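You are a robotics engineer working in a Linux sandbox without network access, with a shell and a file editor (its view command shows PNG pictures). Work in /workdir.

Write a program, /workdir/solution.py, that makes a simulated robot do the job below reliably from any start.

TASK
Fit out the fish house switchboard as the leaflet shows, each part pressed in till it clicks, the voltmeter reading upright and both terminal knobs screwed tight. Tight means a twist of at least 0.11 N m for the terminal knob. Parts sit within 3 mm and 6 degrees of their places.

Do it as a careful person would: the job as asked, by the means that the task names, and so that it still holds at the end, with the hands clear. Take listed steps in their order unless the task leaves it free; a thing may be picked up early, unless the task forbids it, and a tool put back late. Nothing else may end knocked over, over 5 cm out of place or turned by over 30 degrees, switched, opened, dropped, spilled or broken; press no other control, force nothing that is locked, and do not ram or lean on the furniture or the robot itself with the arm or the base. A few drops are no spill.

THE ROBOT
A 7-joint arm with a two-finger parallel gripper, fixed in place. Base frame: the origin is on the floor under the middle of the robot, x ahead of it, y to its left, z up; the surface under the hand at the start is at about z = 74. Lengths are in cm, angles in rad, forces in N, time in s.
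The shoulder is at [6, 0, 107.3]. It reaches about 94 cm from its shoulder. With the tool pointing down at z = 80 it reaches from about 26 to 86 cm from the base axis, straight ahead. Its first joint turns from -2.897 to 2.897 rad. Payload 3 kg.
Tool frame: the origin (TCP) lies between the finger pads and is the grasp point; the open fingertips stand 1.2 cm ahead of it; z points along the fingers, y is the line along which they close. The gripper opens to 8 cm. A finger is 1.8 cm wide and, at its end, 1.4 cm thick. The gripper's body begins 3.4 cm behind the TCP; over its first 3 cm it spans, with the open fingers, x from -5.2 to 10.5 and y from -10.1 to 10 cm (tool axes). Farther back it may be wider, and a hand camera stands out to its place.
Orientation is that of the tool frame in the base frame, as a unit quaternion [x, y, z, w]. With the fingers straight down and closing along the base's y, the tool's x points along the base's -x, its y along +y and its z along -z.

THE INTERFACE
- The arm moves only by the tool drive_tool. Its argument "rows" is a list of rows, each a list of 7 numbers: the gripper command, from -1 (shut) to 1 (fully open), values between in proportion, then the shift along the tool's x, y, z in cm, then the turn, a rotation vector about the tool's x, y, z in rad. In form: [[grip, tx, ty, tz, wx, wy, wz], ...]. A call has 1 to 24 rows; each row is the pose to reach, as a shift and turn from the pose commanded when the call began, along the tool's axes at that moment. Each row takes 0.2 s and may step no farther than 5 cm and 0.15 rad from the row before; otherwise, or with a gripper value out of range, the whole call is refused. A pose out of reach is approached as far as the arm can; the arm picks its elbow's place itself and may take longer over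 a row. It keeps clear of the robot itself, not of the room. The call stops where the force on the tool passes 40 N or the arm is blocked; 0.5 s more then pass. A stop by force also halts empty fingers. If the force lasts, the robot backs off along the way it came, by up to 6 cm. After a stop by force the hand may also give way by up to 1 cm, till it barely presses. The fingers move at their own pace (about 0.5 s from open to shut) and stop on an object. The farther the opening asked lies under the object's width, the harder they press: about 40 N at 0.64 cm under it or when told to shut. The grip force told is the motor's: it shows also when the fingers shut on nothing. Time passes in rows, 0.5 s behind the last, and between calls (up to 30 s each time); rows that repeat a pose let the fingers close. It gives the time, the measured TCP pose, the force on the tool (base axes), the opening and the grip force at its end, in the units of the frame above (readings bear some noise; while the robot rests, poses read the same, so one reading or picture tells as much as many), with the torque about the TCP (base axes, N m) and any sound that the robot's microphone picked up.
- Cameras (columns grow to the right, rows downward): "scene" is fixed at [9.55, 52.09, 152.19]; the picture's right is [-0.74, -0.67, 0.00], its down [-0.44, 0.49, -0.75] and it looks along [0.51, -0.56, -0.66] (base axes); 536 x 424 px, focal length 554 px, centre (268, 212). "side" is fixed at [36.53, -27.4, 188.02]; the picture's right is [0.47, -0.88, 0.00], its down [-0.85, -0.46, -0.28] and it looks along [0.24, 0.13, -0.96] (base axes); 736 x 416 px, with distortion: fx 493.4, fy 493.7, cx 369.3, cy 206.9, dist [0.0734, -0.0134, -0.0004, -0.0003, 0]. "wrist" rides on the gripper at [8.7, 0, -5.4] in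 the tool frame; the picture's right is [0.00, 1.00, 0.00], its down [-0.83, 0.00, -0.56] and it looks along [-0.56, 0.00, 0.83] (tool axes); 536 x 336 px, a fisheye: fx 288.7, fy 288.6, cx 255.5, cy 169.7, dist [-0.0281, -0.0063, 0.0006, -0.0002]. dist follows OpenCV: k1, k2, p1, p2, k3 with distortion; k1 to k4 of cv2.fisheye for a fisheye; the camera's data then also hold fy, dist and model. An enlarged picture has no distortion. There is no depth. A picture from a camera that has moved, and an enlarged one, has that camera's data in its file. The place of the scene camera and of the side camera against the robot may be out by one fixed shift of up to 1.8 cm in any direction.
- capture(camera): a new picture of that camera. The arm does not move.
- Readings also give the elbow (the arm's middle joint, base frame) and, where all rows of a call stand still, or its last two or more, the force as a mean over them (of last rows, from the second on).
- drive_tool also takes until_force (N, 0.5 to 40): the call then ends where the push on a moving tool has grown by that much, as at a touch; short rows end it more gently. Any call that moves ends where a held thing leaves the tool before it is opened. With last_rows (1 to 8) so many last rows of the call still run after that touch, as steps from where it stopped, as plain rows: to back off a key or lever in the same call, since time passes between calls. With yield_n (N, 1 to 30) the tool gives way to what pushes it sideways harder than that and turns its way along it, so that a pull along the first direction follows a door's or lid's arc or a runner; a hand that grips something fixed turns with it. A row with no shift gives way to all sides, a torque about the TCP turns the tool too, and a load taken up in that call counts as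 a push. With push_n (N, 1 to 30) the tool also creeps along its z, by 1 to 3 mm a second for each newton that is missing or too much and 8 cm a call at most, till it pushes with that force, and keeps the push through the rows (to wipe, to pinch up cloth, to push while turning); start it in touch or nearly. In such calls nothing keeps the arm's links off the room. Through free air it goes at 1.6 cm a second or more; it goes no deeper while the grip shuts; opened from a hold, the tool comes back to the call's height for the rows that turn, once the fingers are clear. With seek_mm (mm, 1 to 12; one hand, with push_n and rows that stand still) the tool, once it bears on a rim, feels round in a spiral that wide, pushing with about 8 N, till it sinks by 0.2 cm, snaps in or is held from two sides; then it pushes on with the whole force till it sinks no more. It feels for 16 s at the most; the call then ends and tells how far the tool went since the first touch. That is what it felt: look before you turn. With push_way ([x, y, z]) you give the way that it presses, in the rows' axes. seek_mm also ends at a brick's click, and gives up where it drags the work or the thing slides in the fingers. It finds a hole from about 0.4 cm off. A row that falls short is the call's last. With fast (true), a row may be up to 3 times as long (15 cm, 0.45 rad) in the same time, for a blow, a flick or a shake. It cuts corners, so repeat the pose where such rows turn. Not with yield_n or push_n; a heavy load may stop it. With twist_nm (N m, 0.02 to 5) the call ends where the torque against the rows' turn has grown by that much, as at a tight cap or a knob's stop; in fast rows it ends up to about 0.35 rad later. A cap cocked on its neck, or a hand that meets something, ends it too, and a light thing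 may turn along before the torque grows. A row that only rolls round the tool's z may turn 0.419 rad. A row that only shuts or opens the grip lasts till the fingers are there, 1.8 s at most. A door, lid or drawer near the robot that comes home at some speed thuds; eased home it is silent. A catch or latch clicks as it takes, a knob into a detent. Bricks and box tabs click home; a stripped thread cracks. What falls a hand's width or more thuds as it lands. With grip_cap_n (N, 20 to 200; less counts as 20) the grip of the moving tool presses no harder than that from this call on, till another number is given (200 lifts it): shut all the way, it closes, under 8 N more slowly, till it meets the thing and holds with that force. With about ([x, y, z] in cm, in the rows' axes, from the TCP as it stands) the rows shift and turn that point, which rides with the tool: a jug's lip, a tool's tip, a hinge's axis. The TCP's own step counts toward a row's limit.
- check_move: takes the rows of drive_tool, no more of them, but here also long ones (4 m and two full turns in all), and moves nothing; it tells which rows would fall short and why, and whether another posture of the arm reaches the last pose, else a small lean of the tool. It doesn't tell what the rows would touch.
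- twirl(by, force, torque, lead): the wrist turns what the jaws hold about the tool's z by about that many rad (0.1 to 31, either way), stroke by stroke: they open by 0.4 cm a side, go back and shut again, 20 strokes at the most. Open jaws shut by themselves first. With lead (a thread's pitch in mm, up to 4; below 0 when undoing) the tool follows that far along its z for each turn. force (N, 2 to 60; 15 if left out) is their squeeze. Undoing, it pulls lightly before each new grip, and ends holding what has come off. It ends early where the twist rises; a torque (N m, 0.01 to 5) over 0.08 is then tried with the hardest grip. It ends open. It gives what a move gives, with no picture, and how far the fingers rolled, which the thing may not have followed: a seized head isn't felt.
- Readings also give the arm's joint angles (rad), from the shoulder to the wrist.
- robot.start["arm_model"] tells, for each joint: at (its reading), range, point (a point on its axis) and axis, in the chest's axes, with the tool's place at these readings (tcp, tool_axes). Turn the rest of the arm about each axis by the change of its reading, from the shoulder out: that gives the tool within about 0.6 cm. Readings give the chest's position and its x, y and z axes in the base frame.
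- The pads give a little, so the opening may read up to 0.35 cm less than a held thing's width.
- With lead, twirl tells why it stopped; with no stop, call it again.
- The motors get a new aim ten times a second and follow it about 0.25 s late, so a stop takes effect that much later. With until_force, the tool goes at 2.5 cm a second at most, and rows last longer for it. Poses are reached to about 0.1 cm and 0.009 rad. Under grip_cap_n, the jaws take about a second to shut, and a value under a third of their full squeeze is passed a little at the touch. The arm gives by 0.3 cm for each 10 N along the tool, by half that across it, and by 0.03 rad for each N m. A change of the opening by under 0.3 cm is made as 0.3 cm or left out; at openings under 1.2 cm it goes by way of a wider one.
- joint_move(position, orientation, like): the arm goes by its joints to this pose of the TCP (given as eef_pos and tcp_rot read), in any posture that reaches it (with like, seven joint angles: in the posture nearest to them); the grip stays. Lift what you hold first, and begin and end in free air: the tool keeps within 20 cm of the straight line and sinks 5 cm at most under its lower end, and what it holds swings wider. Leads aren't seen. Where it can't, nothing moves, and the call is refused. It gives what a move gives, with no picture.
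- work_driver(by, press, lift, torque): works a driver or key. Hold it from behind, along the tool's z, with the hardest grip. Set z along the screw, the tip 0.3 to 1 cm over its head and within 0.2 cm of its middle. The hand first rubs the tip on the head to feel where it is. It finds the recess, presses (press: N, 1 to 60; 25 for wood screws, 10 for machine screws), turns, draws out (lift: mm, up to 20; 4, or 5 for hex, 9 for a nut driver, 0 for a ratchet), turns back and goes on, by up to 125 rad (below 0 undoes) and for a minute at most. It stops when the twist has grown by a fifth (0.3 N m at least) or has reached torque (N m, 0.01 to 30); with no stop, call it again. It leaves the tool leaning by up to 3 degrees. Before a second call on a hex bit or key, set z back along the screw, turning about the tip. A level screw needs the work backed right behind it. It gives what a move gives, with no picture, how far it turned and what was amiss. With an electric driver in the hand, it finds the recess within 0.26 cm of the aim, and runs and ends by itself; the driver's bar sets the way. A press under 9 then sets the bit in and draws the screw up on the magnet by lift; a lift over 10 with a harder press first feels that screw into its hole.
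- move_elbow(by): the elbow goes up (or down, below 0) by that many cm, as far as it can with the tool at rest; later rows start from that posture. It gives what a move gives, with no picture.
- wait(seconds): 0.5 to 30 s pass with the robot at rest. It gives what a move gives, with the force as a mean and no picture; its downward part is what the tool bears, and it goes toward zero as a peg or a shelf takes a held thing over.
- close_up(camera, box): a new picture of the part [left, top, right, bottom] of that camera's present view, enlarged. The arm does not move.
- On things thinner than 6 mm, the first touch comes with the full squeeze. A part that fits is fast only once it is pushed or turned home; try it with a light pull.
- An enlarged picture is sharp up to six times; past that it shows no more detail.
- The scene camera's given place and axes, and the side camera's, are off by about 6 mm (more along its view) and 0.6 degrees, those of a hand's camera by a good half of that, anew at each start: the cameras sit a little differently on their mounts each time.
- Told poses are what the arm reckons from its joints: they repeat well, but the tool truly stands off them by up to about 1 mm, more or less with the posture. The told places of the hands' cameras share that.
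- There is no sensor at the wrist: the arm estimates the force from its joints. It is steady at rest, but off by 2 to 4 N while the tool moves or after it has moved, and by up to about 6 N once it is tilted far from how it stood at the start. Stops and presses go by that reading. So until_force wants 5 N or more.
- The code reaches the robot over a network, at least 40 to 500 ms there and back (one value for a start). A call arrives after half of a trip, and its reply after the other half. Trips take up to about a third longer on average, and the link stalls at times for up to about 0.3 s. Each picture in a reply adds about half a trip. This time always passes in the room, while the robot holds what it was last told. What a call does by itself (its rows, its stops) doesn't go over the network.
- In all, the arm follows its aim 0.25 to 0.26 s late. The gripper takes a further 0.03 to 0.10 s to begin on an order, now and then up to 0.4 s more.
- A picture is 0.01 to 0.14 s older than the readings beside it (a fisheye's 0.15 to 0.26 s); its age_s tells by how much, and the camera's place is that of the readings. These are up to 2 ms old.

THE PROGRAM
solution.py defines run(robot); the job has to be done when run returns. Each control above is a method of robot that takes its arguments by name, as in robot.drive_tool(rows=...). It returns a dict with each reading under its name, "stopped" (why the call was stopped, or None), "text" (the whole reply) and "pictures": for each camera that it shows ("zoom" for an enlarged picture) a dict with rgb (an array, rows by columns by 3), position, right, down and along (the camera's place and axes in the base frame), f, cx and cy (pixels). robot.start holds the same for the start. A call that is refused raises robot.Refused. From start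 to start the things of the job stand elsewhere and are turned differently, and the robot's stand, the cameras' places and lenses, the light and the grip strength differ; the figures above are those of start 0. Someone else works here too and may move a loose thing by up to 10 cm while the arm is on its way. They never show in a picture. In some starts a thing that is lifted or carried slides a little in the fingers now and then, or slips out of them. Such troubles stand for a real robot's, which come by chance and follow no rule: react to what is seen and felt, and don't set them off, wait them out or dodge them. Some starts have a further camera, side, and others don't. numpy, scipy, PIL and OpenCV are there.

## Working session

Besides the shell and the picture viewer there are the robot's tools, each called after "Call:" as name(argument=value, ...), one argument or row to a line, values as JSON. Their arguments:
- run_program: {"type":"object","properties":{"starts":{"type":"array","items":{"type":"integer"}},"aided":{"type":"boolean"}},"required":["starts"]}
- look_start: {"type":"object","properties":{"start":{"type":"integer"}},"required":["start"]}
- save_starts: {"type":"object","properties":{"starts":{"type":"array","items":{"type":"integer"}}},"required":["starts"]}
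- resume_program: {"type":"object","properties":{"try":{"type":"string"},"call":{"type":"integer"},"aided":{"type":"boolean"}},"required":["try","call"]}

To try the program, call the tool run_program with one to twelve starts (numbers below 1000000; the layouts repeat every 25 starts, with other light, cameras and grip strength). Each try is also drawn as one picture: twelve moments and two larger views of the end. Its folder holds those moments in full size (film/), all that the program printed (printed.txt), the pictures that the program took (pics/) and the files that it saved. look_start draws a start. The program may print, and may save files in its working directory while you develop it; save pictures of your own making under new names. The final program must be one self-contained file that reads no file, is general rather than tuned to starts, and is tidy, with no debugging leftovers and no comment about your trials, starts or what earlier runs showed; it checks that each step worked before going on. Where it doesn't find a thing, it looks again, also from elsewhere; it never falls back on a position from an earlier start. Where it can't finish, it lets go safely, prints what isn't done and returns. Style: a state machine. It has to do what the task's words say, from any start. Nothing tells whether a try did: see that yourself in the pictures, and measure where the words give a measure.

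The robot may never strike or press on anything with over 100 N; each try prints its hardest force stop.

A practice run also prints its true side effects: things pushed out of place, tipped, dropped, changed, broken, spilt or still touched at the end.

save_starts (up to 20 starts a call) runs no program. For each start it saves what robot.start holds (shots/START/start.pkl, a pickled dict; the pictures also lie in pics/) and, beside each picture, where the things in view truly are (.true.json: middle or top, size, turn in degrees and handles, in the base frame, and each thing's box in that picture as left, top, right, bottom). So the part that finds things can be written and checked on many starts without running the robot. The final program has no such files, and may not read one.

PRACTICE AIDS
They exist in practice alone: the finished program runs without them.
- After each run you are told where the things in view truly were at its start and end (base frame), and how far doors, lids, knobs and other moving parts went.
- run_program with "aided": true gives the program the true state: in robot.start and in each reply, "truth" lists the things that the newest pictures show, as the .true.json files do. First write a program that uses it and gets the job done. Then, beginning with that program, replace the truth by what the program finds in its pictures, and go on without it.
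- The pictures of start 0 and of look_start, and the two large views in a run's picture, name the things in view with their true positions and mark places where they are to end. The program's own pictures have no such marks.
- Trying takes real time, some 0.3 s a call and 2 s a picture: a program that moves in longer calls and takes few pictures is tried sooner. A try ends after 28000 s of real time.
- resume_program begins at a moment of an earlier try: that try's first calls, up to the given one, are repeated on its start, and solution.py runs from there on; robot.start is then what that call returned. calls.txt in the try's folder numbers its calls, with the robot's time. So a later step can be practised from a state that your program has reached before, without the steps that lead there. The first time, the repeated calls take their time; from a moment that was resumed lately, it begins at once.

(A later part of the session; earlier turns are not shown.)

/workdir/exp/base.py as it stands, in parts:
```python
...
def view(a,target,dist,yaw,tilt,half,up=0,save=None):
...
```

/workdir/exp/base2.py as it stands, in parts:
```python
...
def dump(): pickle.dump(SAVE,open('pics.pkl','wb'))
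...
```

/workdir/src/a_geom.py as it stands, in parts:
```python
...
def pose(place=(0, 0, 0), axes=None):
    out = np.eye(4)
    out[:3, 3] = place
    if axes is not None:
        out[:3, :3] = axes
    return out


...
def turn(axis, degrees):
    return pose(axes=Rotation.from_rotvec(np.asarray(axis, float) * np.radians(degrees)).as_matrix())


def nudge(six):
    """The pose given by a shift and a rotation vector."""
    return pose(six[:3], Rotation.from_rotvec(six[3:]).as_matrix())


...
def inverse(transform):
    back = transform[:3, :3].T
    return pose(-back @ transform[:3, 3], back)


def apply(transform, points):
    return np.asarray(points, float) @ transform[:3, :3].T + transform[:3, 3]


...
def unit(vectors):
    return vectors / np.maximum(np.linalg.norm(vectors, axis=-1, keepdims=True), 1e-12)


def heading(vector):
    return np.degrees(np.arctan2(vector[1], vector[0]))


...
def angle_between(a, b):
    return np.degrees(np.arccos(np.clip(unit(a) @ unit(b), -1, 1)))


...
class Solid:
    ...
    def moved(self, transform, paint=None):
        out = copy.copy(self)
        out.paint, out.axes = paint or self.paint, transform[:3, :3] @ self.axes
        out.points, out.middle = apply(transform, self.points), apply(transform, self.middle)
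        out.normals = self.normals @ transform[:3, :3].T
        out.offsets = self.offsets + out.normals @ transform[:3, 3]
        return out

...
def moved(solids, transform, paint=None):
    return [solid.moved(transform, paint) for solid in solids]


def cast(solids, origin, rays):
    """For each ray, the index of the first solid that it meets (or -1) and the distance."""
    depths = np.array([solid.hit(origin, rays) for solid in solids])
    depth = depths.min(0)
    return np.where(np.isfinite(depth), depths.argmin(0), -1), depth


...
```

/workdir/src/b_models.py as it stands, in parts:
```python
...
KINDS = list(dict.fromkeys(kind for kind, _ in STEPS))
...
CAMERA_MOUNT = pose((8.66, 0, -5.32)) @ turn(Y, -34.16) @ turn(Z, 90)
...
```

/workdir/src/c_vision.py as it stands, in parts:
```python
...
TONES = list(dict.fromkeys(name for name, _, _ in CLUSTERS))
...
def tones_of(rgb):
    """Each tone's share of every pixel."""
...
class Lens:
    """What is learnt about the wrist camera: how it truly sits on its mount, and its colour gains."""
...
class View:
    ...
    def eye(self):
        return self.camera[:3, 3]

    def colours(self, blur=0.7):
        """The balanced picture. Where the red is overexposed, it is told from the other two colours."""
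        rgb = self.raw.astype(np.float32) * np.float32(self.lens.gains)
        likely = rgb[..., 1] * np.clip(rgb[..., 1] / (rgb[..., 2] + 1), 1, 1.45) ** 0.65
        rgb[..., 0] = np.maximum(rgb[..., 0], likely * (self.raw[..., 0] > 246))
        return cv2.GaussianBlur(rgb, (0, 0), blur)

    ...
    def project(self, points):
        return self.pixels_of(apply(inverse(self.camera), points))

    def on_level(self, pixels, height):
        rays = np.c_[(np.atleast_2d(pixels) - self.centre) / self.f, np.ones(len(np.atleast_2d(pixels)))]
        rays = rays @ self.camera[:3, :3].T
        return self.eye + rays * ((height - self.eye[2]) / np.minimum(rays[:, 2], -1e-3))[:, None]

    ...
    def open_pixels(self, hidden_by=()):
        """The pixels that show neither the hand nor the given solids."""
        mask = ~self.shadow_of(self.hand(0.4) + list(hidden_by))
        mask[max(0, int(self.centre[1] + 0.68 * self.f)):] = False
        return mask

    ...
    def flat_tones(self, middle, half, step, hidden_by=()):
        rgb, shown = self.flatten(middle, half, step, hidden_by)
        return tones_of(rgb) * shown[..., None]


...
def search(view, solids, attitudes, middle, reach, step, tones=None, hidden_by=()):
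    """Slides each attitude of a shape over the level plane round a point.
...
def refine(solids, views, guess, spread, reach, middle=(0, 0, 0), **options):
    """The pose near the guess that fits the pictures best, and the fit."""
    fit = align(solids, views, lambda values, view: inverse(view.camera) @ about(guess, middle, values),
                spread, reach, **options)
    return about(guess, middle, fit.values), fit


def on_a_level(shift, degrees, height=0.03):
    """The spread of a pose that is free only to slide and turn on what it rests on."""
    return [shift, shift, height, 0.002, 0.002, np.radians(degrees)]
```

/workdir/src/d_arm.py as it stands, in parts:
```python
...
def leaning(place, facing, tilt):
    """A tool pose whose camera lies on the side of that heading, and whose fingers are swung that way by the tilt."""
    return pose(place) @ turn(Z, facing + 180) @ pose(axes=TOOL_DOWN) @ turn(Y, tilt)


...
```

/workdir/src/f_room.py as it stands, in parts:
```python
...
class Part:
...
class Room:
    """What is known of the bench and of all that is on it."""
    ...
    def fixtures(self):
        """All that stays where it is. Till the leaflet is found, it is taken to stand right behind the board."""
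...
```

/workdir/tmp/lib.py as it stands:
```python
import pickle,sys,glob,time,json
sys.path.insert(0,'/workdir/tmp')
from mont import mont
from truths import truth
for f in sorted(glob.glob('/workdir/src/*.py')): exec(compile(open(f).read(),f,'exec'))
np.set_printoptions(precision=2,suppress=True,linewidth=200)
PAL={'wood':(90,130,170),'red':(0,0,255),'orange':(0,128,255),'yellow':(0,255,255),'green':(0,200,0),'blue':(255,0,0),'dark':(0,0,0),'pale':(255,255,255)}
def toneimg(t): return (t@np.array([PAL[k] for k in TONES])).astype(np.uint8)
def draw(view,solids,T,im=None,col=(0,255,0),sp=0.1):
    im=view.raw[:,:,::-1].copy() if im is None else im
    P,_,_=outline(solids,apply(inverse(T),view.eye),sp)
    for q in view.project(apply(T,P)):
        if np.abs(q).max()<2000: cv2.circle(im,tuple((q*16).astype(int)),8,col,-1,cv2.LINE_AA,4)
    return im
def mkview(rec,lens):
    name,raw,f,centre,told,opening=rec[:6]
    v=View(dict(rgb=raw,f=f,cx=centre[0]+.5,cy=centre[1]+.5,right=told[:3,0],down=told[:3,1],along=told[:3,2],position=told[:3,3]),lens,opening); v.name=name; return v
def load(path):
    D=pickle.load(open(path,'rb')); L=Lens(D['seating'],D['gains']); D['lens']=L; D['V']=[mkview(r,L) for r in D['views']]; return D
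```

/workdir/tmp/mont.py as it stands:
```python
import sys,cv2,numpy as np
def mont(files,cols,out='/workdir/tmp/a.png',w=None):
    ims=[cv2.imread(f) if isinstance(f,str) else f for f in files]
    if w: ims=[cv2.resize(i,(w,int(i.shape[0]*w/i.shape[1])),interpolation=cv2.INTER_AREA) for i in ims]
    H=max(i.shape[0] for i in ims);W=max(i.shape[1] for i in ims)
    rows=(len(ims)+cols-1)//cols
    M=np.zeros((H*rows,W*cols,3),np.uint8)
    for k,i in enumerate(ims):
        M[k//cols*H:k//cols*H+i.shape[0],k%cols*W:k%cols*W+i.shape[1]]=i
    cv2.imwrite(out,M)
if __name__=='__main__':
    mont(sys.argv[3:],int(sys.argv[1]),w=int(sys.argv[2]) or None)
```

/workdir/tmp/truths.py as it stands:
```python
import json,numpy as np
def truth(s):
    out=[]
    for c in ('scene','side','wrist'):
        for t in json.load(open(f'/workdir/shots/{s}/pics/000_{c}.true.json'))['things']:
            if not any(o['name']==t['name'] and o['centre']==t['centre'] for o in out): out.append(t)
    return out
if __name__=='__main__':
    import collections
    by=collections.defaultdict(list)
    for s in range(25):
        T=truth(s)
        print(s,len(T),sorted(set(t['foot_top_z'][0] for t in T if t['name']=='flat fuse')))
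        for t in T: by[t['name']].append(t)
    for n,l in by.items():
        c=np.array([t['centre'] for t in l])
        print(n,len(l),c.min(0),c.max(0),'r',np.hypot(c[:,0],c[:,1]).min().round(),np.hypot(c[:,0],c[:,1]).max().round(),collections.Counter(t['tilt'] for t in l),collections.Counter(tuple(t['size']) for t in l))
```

```bash
cd /workdir/tmp && cat > t.py <<'E'
from lib import *
pts=np.array([(x,y,0) for x in np.linspace(-15,15,7) for y in np.linspace(-9.5,9.5,5)])
def cov(spec):
    tolds=[]
    for (x,y),facing,tilt,d in spec:
        tool=leaning((0,0,0),facing+90,tilt); cam=tool@CAMERA_MOUNT; aim=cam@turn(X,10)
        cam=cam.copy(); cam[:3,3]=np.array([x,y,0])-d*aim[:3,2]; tolds.append(cam)
    n=12+6*len(spec)
    def f(v):
        out=[]
        for k,t in enumerate(tolds):
            c=t@inverse(CAMERA_MOUNT)@nudge(v[12+6*k:18+6*k])@CAMERA_MOUNT@nudge(v[:6]); p=apply(inverse(c)@nudge(v[6:12]),pts); p0=apply(inverse(t),pts)
            ok=(np.abs(p0[:,0]/p0[:,2])<.9)&(p0[:,1]/p0[:,2]<.4)&(p0[:,1]/p0[:,2]>-.6)
            out.append((p[:,:2]/p[:,2:])[ok].ravel()/0.001)
        return np.concatenate(out)
    J=np.array([(f(1e-6*e)-f(0*e))/1e-6 for e in np.eye(n)]).T
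    prior=np.r_[[.6]*3,[.012]*3,1,1,.5,.002,.002,.05]
    A=J[:,:12]; N=np.linalg.inv(A.T@A+np.diag(prior**-2.)); G=N@A.T
    S=np.tile([.03]*3+[.0007]*3,len(spec)); K=G@J[:,12:]*S
    return np.sqrt(np.diag(N+K@K.T))*np.tile([10]*3+[57]*3,2)
print(cov([((0,0),180,45,27),((0,0),90,0,27),((0,0),0,0,27),((0,0),270,45,27)]))
print(cov([((-13,0),180,45,27),((13,0),180,0,27),((13,0),90,45,27),((-13,0),0,0,27)]))
print(cov([((-14,0),180,50,24),((14,0),180,0,24),((14,0),0,50,24),((-14,0),0,0,24)]))
print(cov([((-14,0),180,50,24),((14,0),180,0,24),((14,0),90,0,24),((-14,0),90,50,24)]))
print(cov([((-14,0),180,50,24),((14,0),180,50,24),((14,0),90,0,24),((-14,0),0,0,24),((0,0),0,-10,18)]))
print(cov([((-14,0),180,50,24),((14,0),180,0,24),((14,0),90,50,24),((-14,0),90,0,24),((-10,0),0,0,18),((10,0),0,0,18)]))
print(cov([((-18,0),180,50,30),((18,0),180,50,30),((10,0),180,0,16),((-10,0),90,0,16),((-10,0),0,0,16),((10,0),0,0,16)]))
E
python t.py
```

```text
[0.3  0.35 0.63 0.06 0.09 0.41 0.21 0.21 0.6  0.06 0.09 0.41]
[0.32 0.35 0.86 0.05 0.08 0.14 0.22 0.2  0.83 0.06 0.06 0.14]
[0.25 0.28 0.71 0.05 0.05 0.1  0.18 0.18 0.68 0.07 0.04 0.1 ]
[0.41 0.46 0.47 0.1  0.07 0.08 0.24 0.24 0.45 0.08 0.07 0.08]
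[0.33 0.49 0.68 0.1  0.07 0.08 0.16 0.31 0.64 0.06 0.07 0.07]
[0.27 0.48 0.46 0.1  0.06 0.07 0.16 0.16 0.42 0.06 0.08 0.07]
[0.34 0.34 0.45 0.06 0.07 0.06 0.16 0.17 0.46 0.06 0.08 0.07]
```

```bash
cd /workdir/tmp && cat >> lib.py <<'E'
def loadrun(d,name='survey.pkl'):
    D=pickle.load(open(f'{d}/{name}','rb')); L=Lens(D['seating'],D['gains']); D['lens']=L
    files=sorted(glob.glob(f'{d}/pics/*zoom*.png'),key=lambda f:int(f.split('/')[-1].split('_')[0])); assert len(files)==len(D['views']),(len(files),len(D['views']))
    D['V']=[mkview((r[0],cv2.imread(f)[:,:,::-1].copy(),*r[2:]),L) for r,f in zip(D['views'],files)]
    D['room']=Room(D['board'],D['leaflet'],D['rack']); return D
E
cat > t.py <<'E'
from lib import *
ims=[]
for s in (1,3):
    D=loadrun(f'/workdir/runs/016_start{s}')
    V=[v for v in D['V'] if v.name[0]=='part']; print(len(V))
    for v in V[:24]:
        ims.append(np.hstack([v.raw[:,:,::-1],toneimg(tones_of(v.colours(1.5)))]))
mont(ims,6,w=320)
E
python t.py
```

```text
34
35
```

View /workdir/tmp/a.png

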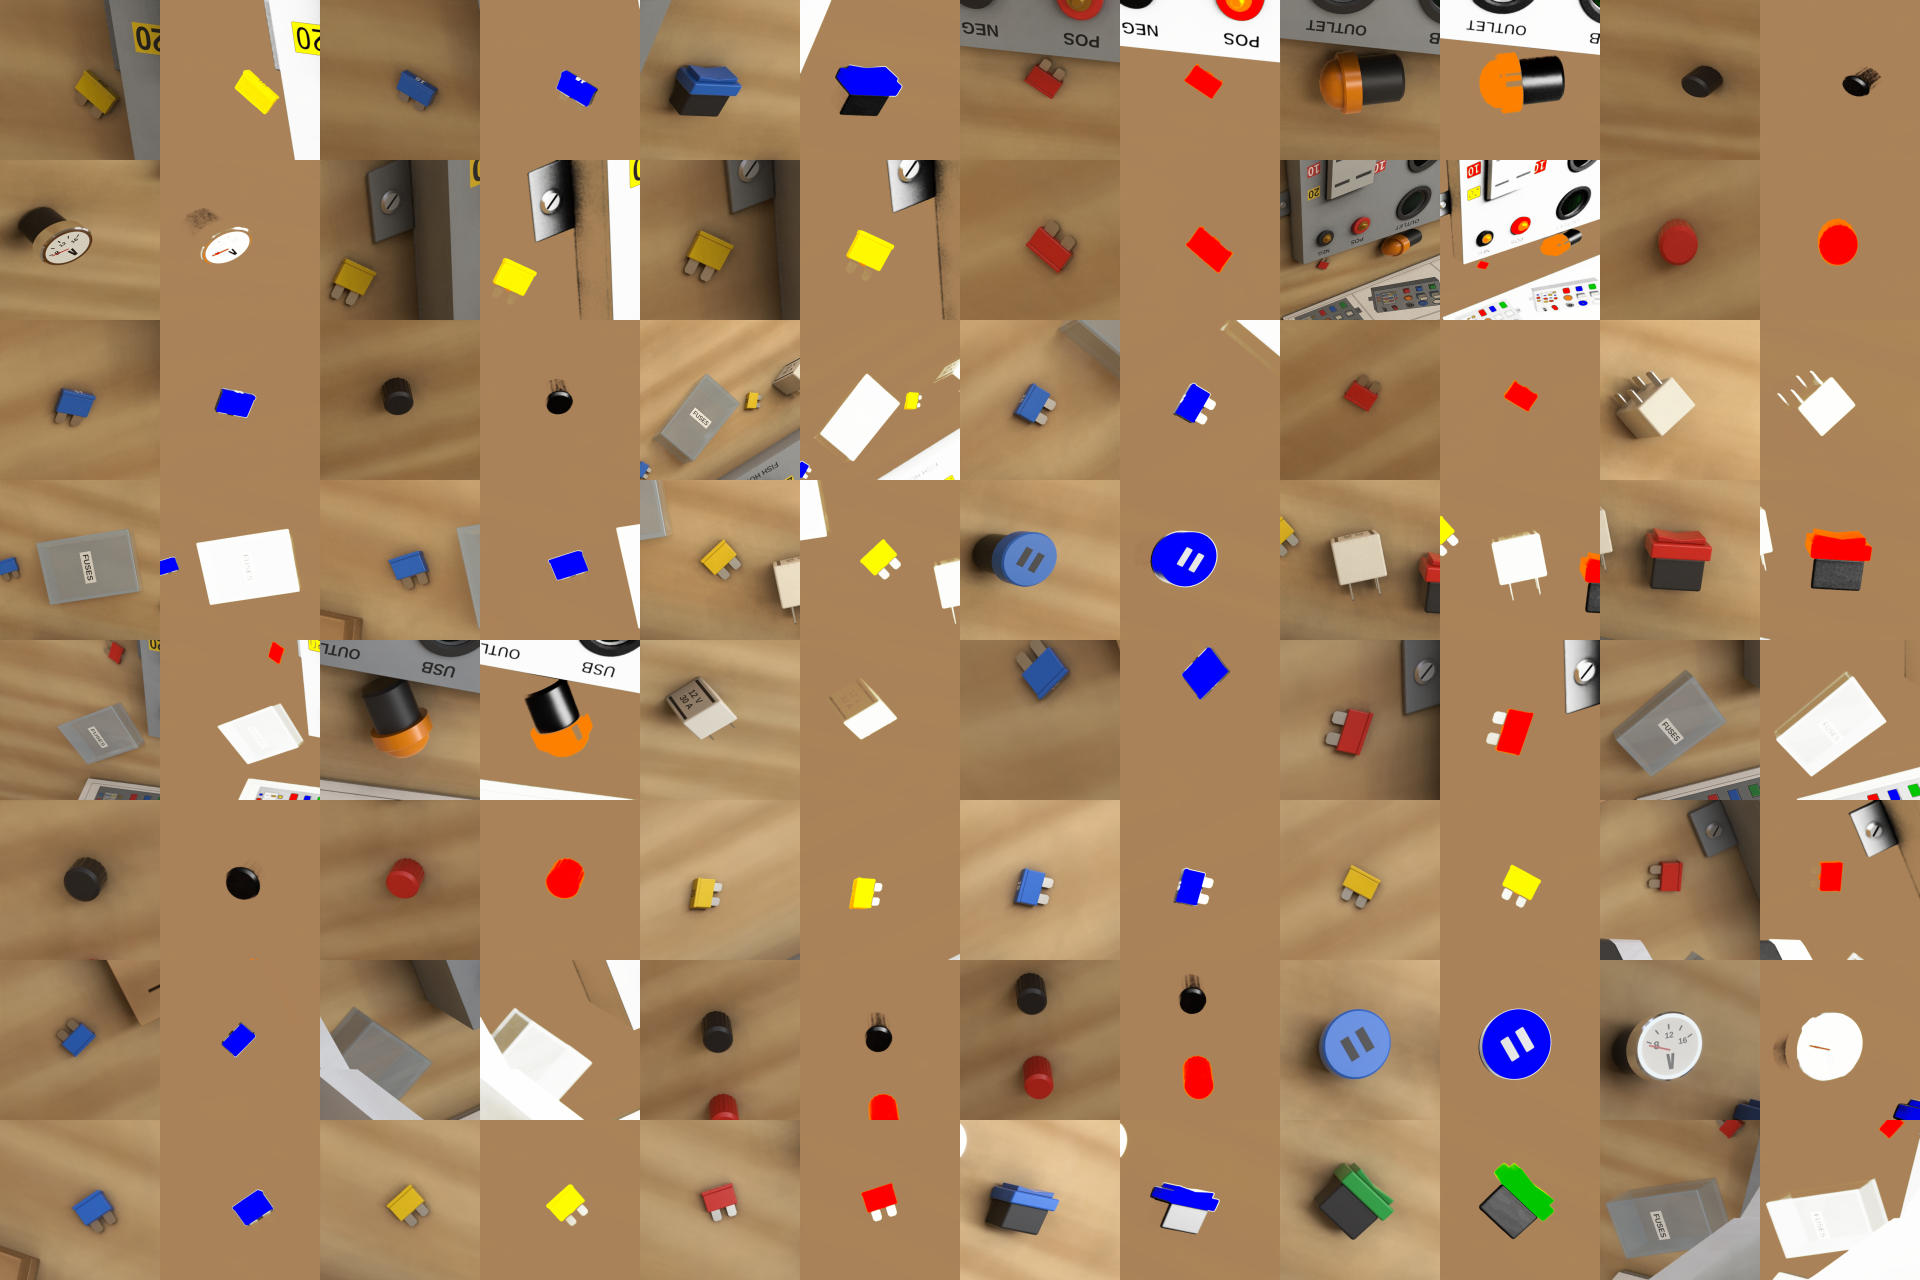

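```bash
cd /workdir && cat >> src/g_finding.py <<'E'


def marks_of(kind):
    """Points spread over the dark prints on a part's face."""
    marks = []
    for solid in kind.solids:
        if solid.paint in ("ink", "red print"):
            a, b, c, d = solid.points[4:]
            marks += [a + along * (d - a) + across * (b - a + along * (c - d - b + a))
                      for along in np.linspace(0.1, 0.9, 5) for across in (0.25, 0.5, 0.75)]
    return np.array(marks)


def turned_to_marks(view, kind, guess):
    """A round part's pose, turned about its axis till its prints lie on the darkest spots."""
    marks = marks_of(kind)
    if not kind.is_round or not len(marks) or angle_between(guess[:3, 2], view.eye - guess[:3, 3]) > 70:
        return guess
    turns = [guess @ turn(Z, yaw) for yaw in range(0, kind.repeat, 2)]
    where = view.project(np.array([apply(turned, marks) for turned in turns])).astype(np.float32)
    return turns[np.log(cv2.remap(view.colours(1.5)[..., 1] + 8, where, None, cv2.INTER_LINEAR)).sum(1).argmin()]


def recognise(view, middle, reach, level, kinds, others=()):
    """The part that best explains what rests on a level near a point, or None."""
    area = view.flat_tones(middle, reach + 1, 0.1, others).sum((0, 1)) * 0.1 ** 2
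    guesses = []
    for kind in kinds:
        if area[TONES.index(kind.colour)] < 0.25:
            continue
        step = max(0.06, kind.radius / 25)
        for rest in kind.rests:
            yaws = range(0, max(kind.repeat, 1) if abs(rest[2, 2]) > 0.9 else 360, 12)
            centre = np.r_[middle[:2], level + 1.2 * apply(rest, kind.middle)[2]]
            matches = search(view, kind.solids, [pose(level * Z) @ turn(Z, yaw) @ rest for yaw in yaws],
                             centre, reach, step, hidden_by=others)
            scores = np.array([match.score for match in matches])
            peaks = np.flatnonzero((scores >= np.roll(scores, 1)) & (scores >= np.roll(scores, -1)))
            guesses += [(kind, matches[i]) for i in peaks[np.argsort(-scores[peaks])][:1 if kind.is_round and rest is kind.rests[0] else 4]]
    guesses.sort(key=lambda guess: -guess[1].score)
    results = []
    for kind, match in guesses[:14]:
        if match.score > max(0.2, 0.5 * guesses[0][1].score):
            found = match.pose
            for reach in (0.25, 0.1):
                found, fit = refine(kind.solids, [view], turned_to_marks(view, kind, found), on_a_level(0.3, 10), reach,
                                    middle=kind.middle, spacing=kind.radius / 20, blockers=lambda _: others)
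            results.append((match, fit, Part(kind, found)))
    return results
E
cat > tmp/ev.py <<'E'
from lib import *
NAME={'fuse':'flat fuse','cover':'fuse cover','relay':'cube relay','rocker':'rocker switch','voltmeter':'voltmeter','USB charger':'usb charger','power outlet':'power outlet','lamp':'dome lamp'}
def tname(k): return NAME.get(k.name,NAME.get(k.family,'knob'))
def rest_of(p): return int(np.argmin([angle_between(p.pose[2,:3]*[1,1,1],r[2,:3]) for r in p.kind.rests]))
if __name__=='__main__':
  OUT=[]
  for s in map(int,sys.argv[1:]):
    D=loadrun(f'/workdir/runs/016_start{s}'); room=D['room']; T=truth(s)
    for i,v in enumerate(D['V']):
        if v.name[0]!='part': continue
        _,c,r=v.name; t0=time.process_time()
        R=recognise(v,c,max(1.2,.7*r),room.bench,KINDS,room.fixtures())
        R.sort(key=lambda r:-r[0].score*r[1].support**2)
        t=min(T,key=lambda t:np.linalg.norm(np.array(t['centre'])-c)); d=np.linalg.norm(np.array(t['centre'])-c)
        print(s,i,t['name'][:9] if d<2.5 else '-',t['tilt'],'%.1fs'%(time.process_time()-t0),'|'.join('%s r%d y%.0f %.1f %.2f %.2f'%(p.kind.name[:9],rest_of(p),heading(p.pose[:3,2] if p.slant>20 else p.pose[:3,0]),m.score,m.share,f.support) for m,f,p in R[:3]))
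        if R: OUT.append((s,i,R[0][2].kind.name,R[0][2].pose,R[0][1].support))
  pickle.dump(OUT,open('rec%s.pkl'%sys.argv[1],'wb'))
E
cd tmp; export OMP_NUM_THREADS=1; (python ev.py 0 2 > o0.txt &  python ev.py 1 3 > o1.txt; wait); cat o1.txt
```

```text
1 6 flat fuse 89 0.8s yellow fu r1 y138 1.8 0.51 0.88|yellow fu r1 y-42 1.6 0.45 0.53|yellow fu r0 y34 1.4 0.58 0.42
1 7 flat fuse 89 1.7s blue fuse r1 y148 2.1 0.56 0.91|blue fuse r1 y-32 2.0 0.53 0.51|blue fuse r0 y58 1.9 0.66 0.44
1 8 rocker sw 83 1.7s blue rock r1 y-177 10.6 0.58 0.76|blue rock r2 y-161 8.2 0.47 0.23|USB charg r0 y-167 6.5 0.36 0.17
1 9 flat fuse 89 1.0s red fuse r1 y-34 2.0 0.57 0.91|red fuse r0 y56 1.9 0.78 0.59|red fuse r1 y146 2.0 0.56 0.50
1 10 dome lamp 81 1.0s lamp r1 y-82 10.4 0.64 0.89
1 11 - 89 0.7s black kno r1 y126 1.4 0.21 0.67|black kno r0 y-5 1.5 0.21 0.63|black kno r1 y36 2.0 0.36 0.47
1 12 - 0 2.4s relay r2 y-123 5.0 0.27 0.33|relay r3 y118 5.5 0.27 0.22|relay r1 y118 5.5 0.24 0.22
1 14 - 89 1.1s yellow fu r2 y-44 0.8 0.41 0.44|yellow fu r1 y-59 1.3 0.35 0.16
1 15 flat fuse 89 1.4s yellow fu r1 y139 2.0 0.59 0.99|yellow fu r1 y-41 2.1 0.60 0.62|yellow fu r2 y179 1.3 0.71 0.42
1 16 flat fuse 89 1.1s red fuse r1 y-67 2.0 0.57 0.90|red fuse r0 y21 1.7 0.75 0.60|red fuse r1 y113 2.0 0.55 0.47
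1 17 flat fuse 89 1.6s fuse cove r0 y-1 5.7 0.08 0.85|fuse cove r1 y179 5.4 0.09 0.36|fuse cove r1 y-1 5.4 0.09 0.29
1 18 - 89 1.4s red knob r0 y-1 2.7 0.67 0.87|red knob r1 y81 2.6 0.66 0.39|red knob r1 y-76 2.5 0.64 0.32
1 19 flat fuse 89 1.9s blue fuse r1 y148 1.9 0.54 0.92|blue fuse r1 y-32 2.0 0.55 0.55|blue fuse r2 y-103 1.5 0.74 0.41
1 20 - 89 0.8s black kno r0 y2 0.9 0.16 0.80|black kno r1 y74 1.4 0.28 0.52|black kno r1 y-95 1.4 0.30 0.47
1 23 fuse cove 0 1.5s fuse cove r0 y20 43.1 0.66 0.69|fuse cove r2 y101 29.7 0.55 0.12|fuse cove r2 y-80 29.7 0.55 0.09
1 24 flat fuse 89 1.7s blue fuse r1 y-152 2.4 0.69 0.99|blue fuse r1 y28 1.9 0.54 0.51|blue fuse r0 y139 1.5 0.70 0.39
1 25 flat fuse 89 1.0s red fuse r1 y-67 2.1 0.56 0.88|red fuse r1 y113 2.0 0.55 0.55|red fuse r0 y35 1.6 0.64 0.49
1 27 cube rela 90 2.0s relay r1 y56 6.9 0.45 0.86|relay r2 y56 6.8 0.42 0.54|relay r2 y146 6.7 0.43 0.29
1 28 fuse cove 0 1.2s fuse cove r0 y20 46.9 0.85 0.83|fuse cove r1 y-134 26.6 0.76 0.13|fuse cove r2 y-17 25.2 0.87 0.13
1 29 flat fuse 89 1.1s blue fuse r1 y-152 2.1 0.60 0.95|blue fuse r1 y28 2.0 0.57 0.51|blue fuse r2 y-134 1.4 0.66 0.38
1 30 flat fuse 89 0.8s yellow fu r1 y-126 2.9 0.90 1.00|yellow fu r1 y54 2.3 0.71 0.64
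1 31 usb charg 0 2.2s USB charg r0 y-13 6.4 0.36 0.94|USB charg r0 y-84 4.1 0.23 0.26|blue rock r0 y167 6.1 0.41 0.21
1 32 cube rela 90 2.0s relay r1 y-157 7.3 0.78 0.98|relay r2 y-157 7.0 0.66 0.64|relay r2 y23 7.1 0.66 0.62
1 33 rocker sw 83 1.2s red rocke r1 y-172 6.1 0.45 0.86|red rocke r2 y-172 5.5 0.47 0.35
1 34 power out 0 2.1s relay r1 y17 1.9 0.11 0.15|relay r3 y-79 1.4 0.09 0.17|relay r3 y-172 1.5 0.10 0.16
1 35 rocker sw 83 1.7s blue rock r1 y-176 11.5 0.59 0.90|blue rock r2 y-167 7.9 0.46 0.27|USB charg r0 y180 5.8 0.30 0.22
1 36 dome lamp 81 1.1s lamp r1 y-82 10.4 0.52 0.94
1 38 cube rela 90 2.0s relay r3 y158 3.1 0.27 0.78|relay r3 y157 3.1 0.27 0.72|relay r0 y139 2.8 0.22 0.74
1 39 rocker sw 83 1.6s red rocke r1 y-172 9.8 0.61 0.75|red rocke r2 y-175 9.7 0.62 0.40
1 40 - 83 2.2s relay r0 y179 1.2 0.08 0.33|relay r0 y89 1.3 0.08 0.28|relay r2 y-91 1.6 0.10 0.21
1 41 usb charg 0 1.7s USB charg r0 y-14 8.0 0.67 0.99|blue rock r0 y26 6.3 0.61 0.22|blue rock r0 y111 6.2 0.60 0.19
1 42 power out 0 2.3s power out r0 y-2 5.7 0.42 0.99|voltmeter r2 y4 5.4 0.51 0.30|voltmeter r2 y125 5.4 0.51 0.29
1 44 rocker sw 83 1.4s green roc r1 y104 7.5 0.48 0.78|black kno r1 y-166 4.3 0.82 0.55|green roc r2 y105 6.4 0.46 0.31
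1 45 voltmeter 0 2.4s relay r2 y3 6.7 0.45 0.31|relay r1 y-143 6.4 0.45 0.29|relay r1 y3 6.7 0.47 0.27
3 6 fuse cove 0 1.6s fuse cove r0 y28 50.1 0.78 0.85|fuse cove r2 y-62 34.5 0.59 0.50|fuse cove r2 y118 34.5 0.59 0.41
3 7 dome lamp 81 1.0s lamp r1 y36 8.2 0.49 0.74
3 8 cube rela 90 2.1s relay r1 y-121 5.7 0.30 0.90|relay r2 y-120 5.5 0.30 0.44|relay r2 y58 5.8 0.31 0.31
3 10 flat fuse 89 0.8s blue fuse r1 y20 1.9 0.55 0.97|blue fuse r1 y-161 2.0 0.57 0.43|blue fuse r0 y133 1.3 0.80 0.34
3 11 flat fuse 89 1.2s red fuse r1 y64 2.6 0.75 0.95|red fuse r0 y147 1.6 0.87 0.50|red fuse r1 y-116 2.0 0.60 0.44
3 12 fuse cove 0 1.1s fuse cove r0 y28 43.4 0.69 0.93|fuse cove r1 y27 39.1 0.76 0.28|fuse cove r1 y-153 39.1 0.76 0.26
3 13 - 89 0.5s black kno r0 y-1 1.0 0.22 0.79|black kno r1 y29 1.5 0.34 0.38|black kno r1 y-144 1.5 0.35 0.37
3 14 - 89 1.5s red knob r0 y0 4.1 0.76 0.78|red knob r1 y128 3.9 0.71 0.45|red knob r1 y-133 3.9 0.85 0.40
3 17 flat fuse 89 1.4s yellow fu r1 y-120 2.5 0.66 0.96|yellow fu r1 y60 1.8 0.49 0.50|yellow fu r0 y146 1.8 0.61 0.40
3 18 flat fuse 89 1.4s blue fuse r1 y-129 2.3 0.65 0.99|blue fuse r1 y51 1.9 0.52 0.48|blue fuse r0 y141 1.6 0.75 0.40
3 19 flat fuse 89 0.9s yellow fu r1 y125 2.7 0.82 0.99|yellow fu r1 y-55 2.1 0.65 0.53|yellow fu r1 y80 1.5 0.48 0.20
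3 20 flat fuse 89 1.1s red fuse r1 y64 2.1 0.54 1.00|red fuse r1 y-116 2.0 0.52 0.53|red fuse r0 y153 1.8 0.63 0.55
3 21 flat fuse 89 0.9s blue fuse r1 y20 2.0 0.56 0.96|blue fuse r1 y-156 1.9 0.54 0.43|blue fuse r0 y95 1.5 0.74 0.34
3 22 - 0 1.8s fuse cove r1 y118 1.7 0.04 0.41|fuse cove r1 y-62 1.7 0.04 0.40|relay r2 y118 1.8 0.11 0.38
3 23 - 89 0.6s black kno r0 y1 0.9 0.16 0.73|black kno r1 y61 1.4 0.29 0.45|black kno r1 y-106 1.5 0.31 0.42
3 24 - 89 1.5s red knob r0 y3 4.9 0.80 0.69|red knob r1 y155 4.8 0.76 0.58|red knob r1 y71 4.6 0.89 0.45
3 26 usb charg 0 1.4s USB charg r0 y52 6.9 0.55 0.92|blue rock r0 y46 5.3 0.49 0.30|blue rock r0 y14 5.2 0.48 0.26
3 27 voltmeter 0 1.8s voltmeter r0 y119 6.4 0.54 0.68|relay r2 y83 10.1 0.66 0.28|relay r0 y58 8.4 0.60 0.27
3 28 flat fuse 89 1.4s blue fuse r1 y-129 2.1 0.58 0.96|blue fuse r1 y51 2.0 0.55 0.52|blue fuse r0 y157 1.6 0.68 0.31
3 29 flat fuse 89 0.9s yellow fu r1 y-121 2.6 0.74 0.98|yellow fu r1 y59 2.2 0.64 0.48|yellow fu r0 y172 1.4 0.85 0.27
3 30 flat fuse 89 0.8s red fuse r1 y-143 2.6 0.82 1.00|red fuse r1 y37 1.9 0.59 0.63
3 31 rocker sw 83 2.0s blue rock r2 y-170 2.5 0.16 0.56|blue fuse r2 y-169 2.9 0.92 0.44|blue fuse r2 y18 2.4 0.76 0.48
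3 32 rocker sw 83 0.9s green roc r1 y158 6.6 0.50 0.80|green roc r2 y159 6.5 0.56 0.62
3 33 - 0 1.8s fuse cove r1 y29 6.6 0.11 0.21|relay r2 y-151 3.9 0.20 0.22|fuse cove r1 y-153 6.6 0.11 0.16
3 34 dome lamp 81 1.1s lamp r1 y35 7.6 0.38 0.81|voltmeter r1 y35 4.0 0.26 0.84|black kno r1 y-151 4.1 0.63 0.46
3 36 voltmeter 0 0.0s 
3 37 rocker sw 83 1.0s green roc r1 y157 10.6 0.66 0.55|green roc r2 y157 8.7 0.58 0.27
3 38 rocker sw 83 1.1s blue rock r1 y-172 4.8 0.39 0.73|blue rock r2 y-169 4.7 0.47 0.41|USB charg r1 y-168 4.2 0.34 0.38
3 39 rocker sw 83 1.0s red rocke r1 y18 6.9 0.50 0.72|red rocke r2 y18 7.6 0.63 0.54
3 40 cube rela 90 1.6s relay r1 y-55 7.1 0.54 0.86|relay r2 y-55 7.1 0.51 0.58|relay r2 y-145 6.7 0.49 0.24
3 41 power out 0 1.6s power out r0 y0 4.8 0.35 0.97|voltmeter r2 y119 4.8 0.46 0.29|voltmeter r2 y84 4.8 0.46 0.29
3 43 cube rela 90 1.4s relay r1 y36 1.6 0.16 0.83|relay r2 y36 1.6 0.14 0.83|relay r2 y-55 1.7 0.16 0.65
3 44 power out 0 1.5s voltmeter r0 y17 5.7 0.47 0.46|relay r2 y81 8.9 0.61 0.27|relay r2 y152 8.8 0.58 0.25
3 45 cube rela 90 2.0s relay r1 y-121 8.4 0.52 0.92|relay r2 y-121 8.3 0.50 0.52|relay r2 y59 8.5 0.50 0.50
3 46 - 90 1.9s relay r1 y2 1.8 0.09 0.46|relay r3 y-90 1.9 0.10 0.21|relay r2 y-4 1.8 0.10 0.16/workdir/src/g_finding.py:88: RuntimeWarning: divide by zero encountered in log
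  return turns[np.log(cv2.remap(view.colours(1.5)[..., 1] + 8, where, None, cv2.INTER_LINEAR)).sum(1).argmin()]
/workdir/src/g_finding.py:88: RuntimeWarning: divide by zero encountered in log
  return turns[np.log(cv2.remap(view.colours(1.5)[..., 1] + 8, where, None, cv2.INTER_LINEAR)).sum(1).argmin()]
```

```bash
cd /workdir/tmp && cat > stats.py <<'E'
from ev import *
import collections
PX=collections.defaultdict(list)
for f in ('rec0.pkl','rec1.pkl'):
  R=pickle.load(open(f,'rb')); cache={}
  for s,i,name,P,sup in R:
    if s not in cache: cache[s]=loadrun(f'/workdir/runs/016_start{s}')
    D=cache[s]; v=D['V'][i]; k=[k for k in KINDS if k.name==name][0]
    t=min(truth(s),key=lambda t:np.linalg.norm(np.array(t['centre'])-apply(P,k.middle)))
    if sup<.62 or (k.family!='knob' and (t['name']!=tname(k) or np.linalg.norm(np.array(t['centre'])-apply(P,k.middle))>1)): continue
    if k.family=='knob' and P[2,2]<.9: continue
    px=np.indices((134,134))[::-1].reshape(2,-1).T*4
    rays=unit(v.on_level(px,0)-v.eye); S=moved(k.solids,P); own,_=cast(S,v.eye,rays); own=own.reshape(134,134)
    paints=np.array([x.paint for x in S]+['bg'])[own]
    c=v.colours(1.2)[::4,::4]; op=v.open_pixels(D['room'].fixtures())[::4,::4]
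    warm=(c[...,0]>1.35*c[...,2])&(c[...,1]>50)&op&(own<0); g=128/np.median(c[warm][:,1])
    for p in set(paints.ravel()):
        m=ndimage.binary_erosion(paints==p,iterations=1 if p!='bg' else 2)&op
        if p=='bg': m&=ndimage.binary_dilation(own>=0,iterations=15)
        q=c[m]
        if len(q): PX[p].append(np.c_[q,np.full(len(q),g)][np.random.permutation(len(q))[:500]])
PX={k:np.vstack(v) for k,v in PX.items()}; pickle.dump(PX,open('px.pkl','wb'))
COL={'bg':(90,130,170),'dark':(200,0,200),'ivory':(255,255,255),'clear':(255,255,0),'white':(160,160,160),'red':(0,0,255),'orange':(0,128,255),'yellow':(0,255,255),'green':(0,200,0),'blue':(255,0,0)}
ims=[]
for norm in (0,1):
  for ax in ((0,1),(0,2),(1,2)):
    im=np.zeros((600,600,3),np.uint8)
    for k in range(0,600,100): cv2.line(im,(k,0),(k,599),(50,50,50)); cv2.line(im,(0,k),(599,k),(50,50,50))
    for p,col in COL.items():
        q=PX[p][np.random.permutation(len(PX[p]))[:3000]]; L=np.log(q[:,:3]*(q[:,3:] if norm else 1)+8); t=np.c_[L[:,0]-L[:,1]+1,L[:,1]-L[:,2]+1,L[:,1]-2.8]*200
        t=np.clip(t,0,599).astype(int); im[599-t[:,ax[1]],t[:,ax[0]]]=col
    ims.append(im)
mont(ims,3)
for p,q in PX.items():
    L=np.log(q[:,:3]*q[:,3:]+8); t=np.c_[L[:,0]-L[:,1],L[:,1]-L[:,2],L[:,1]]; print(p,len(q),*np.percentile(t,[3,25,50,75,97],0).T)
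E
python stats.py
```

```text
bg 57500 [0.21 0.25 0.27 0.29 0.34] [0.34 0.37 0.39 0.41 0.46] [4.37 4.77 4.86 4.93 5.02]
white 2470 [0.05 0.08 0.08 0.09 0.12] [0.08 0.09 0.1  0.11 0.13] [4.63 5.29 5.36 5.4  5.45]
clear 3500 [0.04 0.07 0.09 0.11 0.19] [0.05 0.08 0.11 0.12 0.25] [4.74 4.89 4.95 4.99 5.32]
red 11946 [0.87 1.17 1.34 1.42 1.51] [0.11 0.23 0.32 0.38 0.5 ] [3.59 3.8  3.9  4.02 4.3 ]
metal 4711 [0.06 0.11 0.21 0.26 0.32] [0.06 0.14 0.26 0.33 0.46] [4.36 4.72 4.82 5.05 5.44]
blue 13903 [-0.61 -0.55 -0.45 -0.29 -0.03] [-0.56 -0.53 -0.5  -0.41 -0.24] [4.09 4.55 4.6  4.69 4.91]
yellow 5785 [0.23 0.25 0.26 0.27 0.35] [1.06 1.26 1.56 1.83 2.04] [4.54 5.09 5.13 5.17 5.23]
dark 19746 [0.07 0.1  0.14 0.22 0.29] [0.05 0.08 0.1  0.24 0.39] [3.4  3.81 3.95 4.06 4.33]
ivory 6500 [0.06 0.09 0.11 0.15 0.26] [0.1  0.12 0.15 0.19 0.38] [4.42 5.02 5.27 5.29 5.4 ]
green 2500 [-1.04 -0.9  -0.8  -0.55 -0.13] [0.48 0.71 0.8  0.83 0.89] [4.44 4.76 4.89 4.96 5.06]
brass 138 [0.29 0.4  0.41 0.47 0.49] [0.91 1.   1.05 1.13 1.26] [4.5  4.52 4.61 4.63 4.95]
ink 1424 [0.06 0.07 0.07 0.09 0.24] [0.04 0.05 0.06 0.07 0.27] [3.58 4.18 4.28 4.39 4.78]
orange 2919 [0.44 0.57 0.6  0.64 0.7 ] [0.52 1.02 1.31 1.63 2.  ] [3.82 4.45 4.73 4.91 5.11]
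chrome 1500 [0.04 0.16 0.22 0.27 0.46] [0.07 0.19 0.29 0.41 0.63] [4.23 4.58 4.78 4.93 5.55]
```

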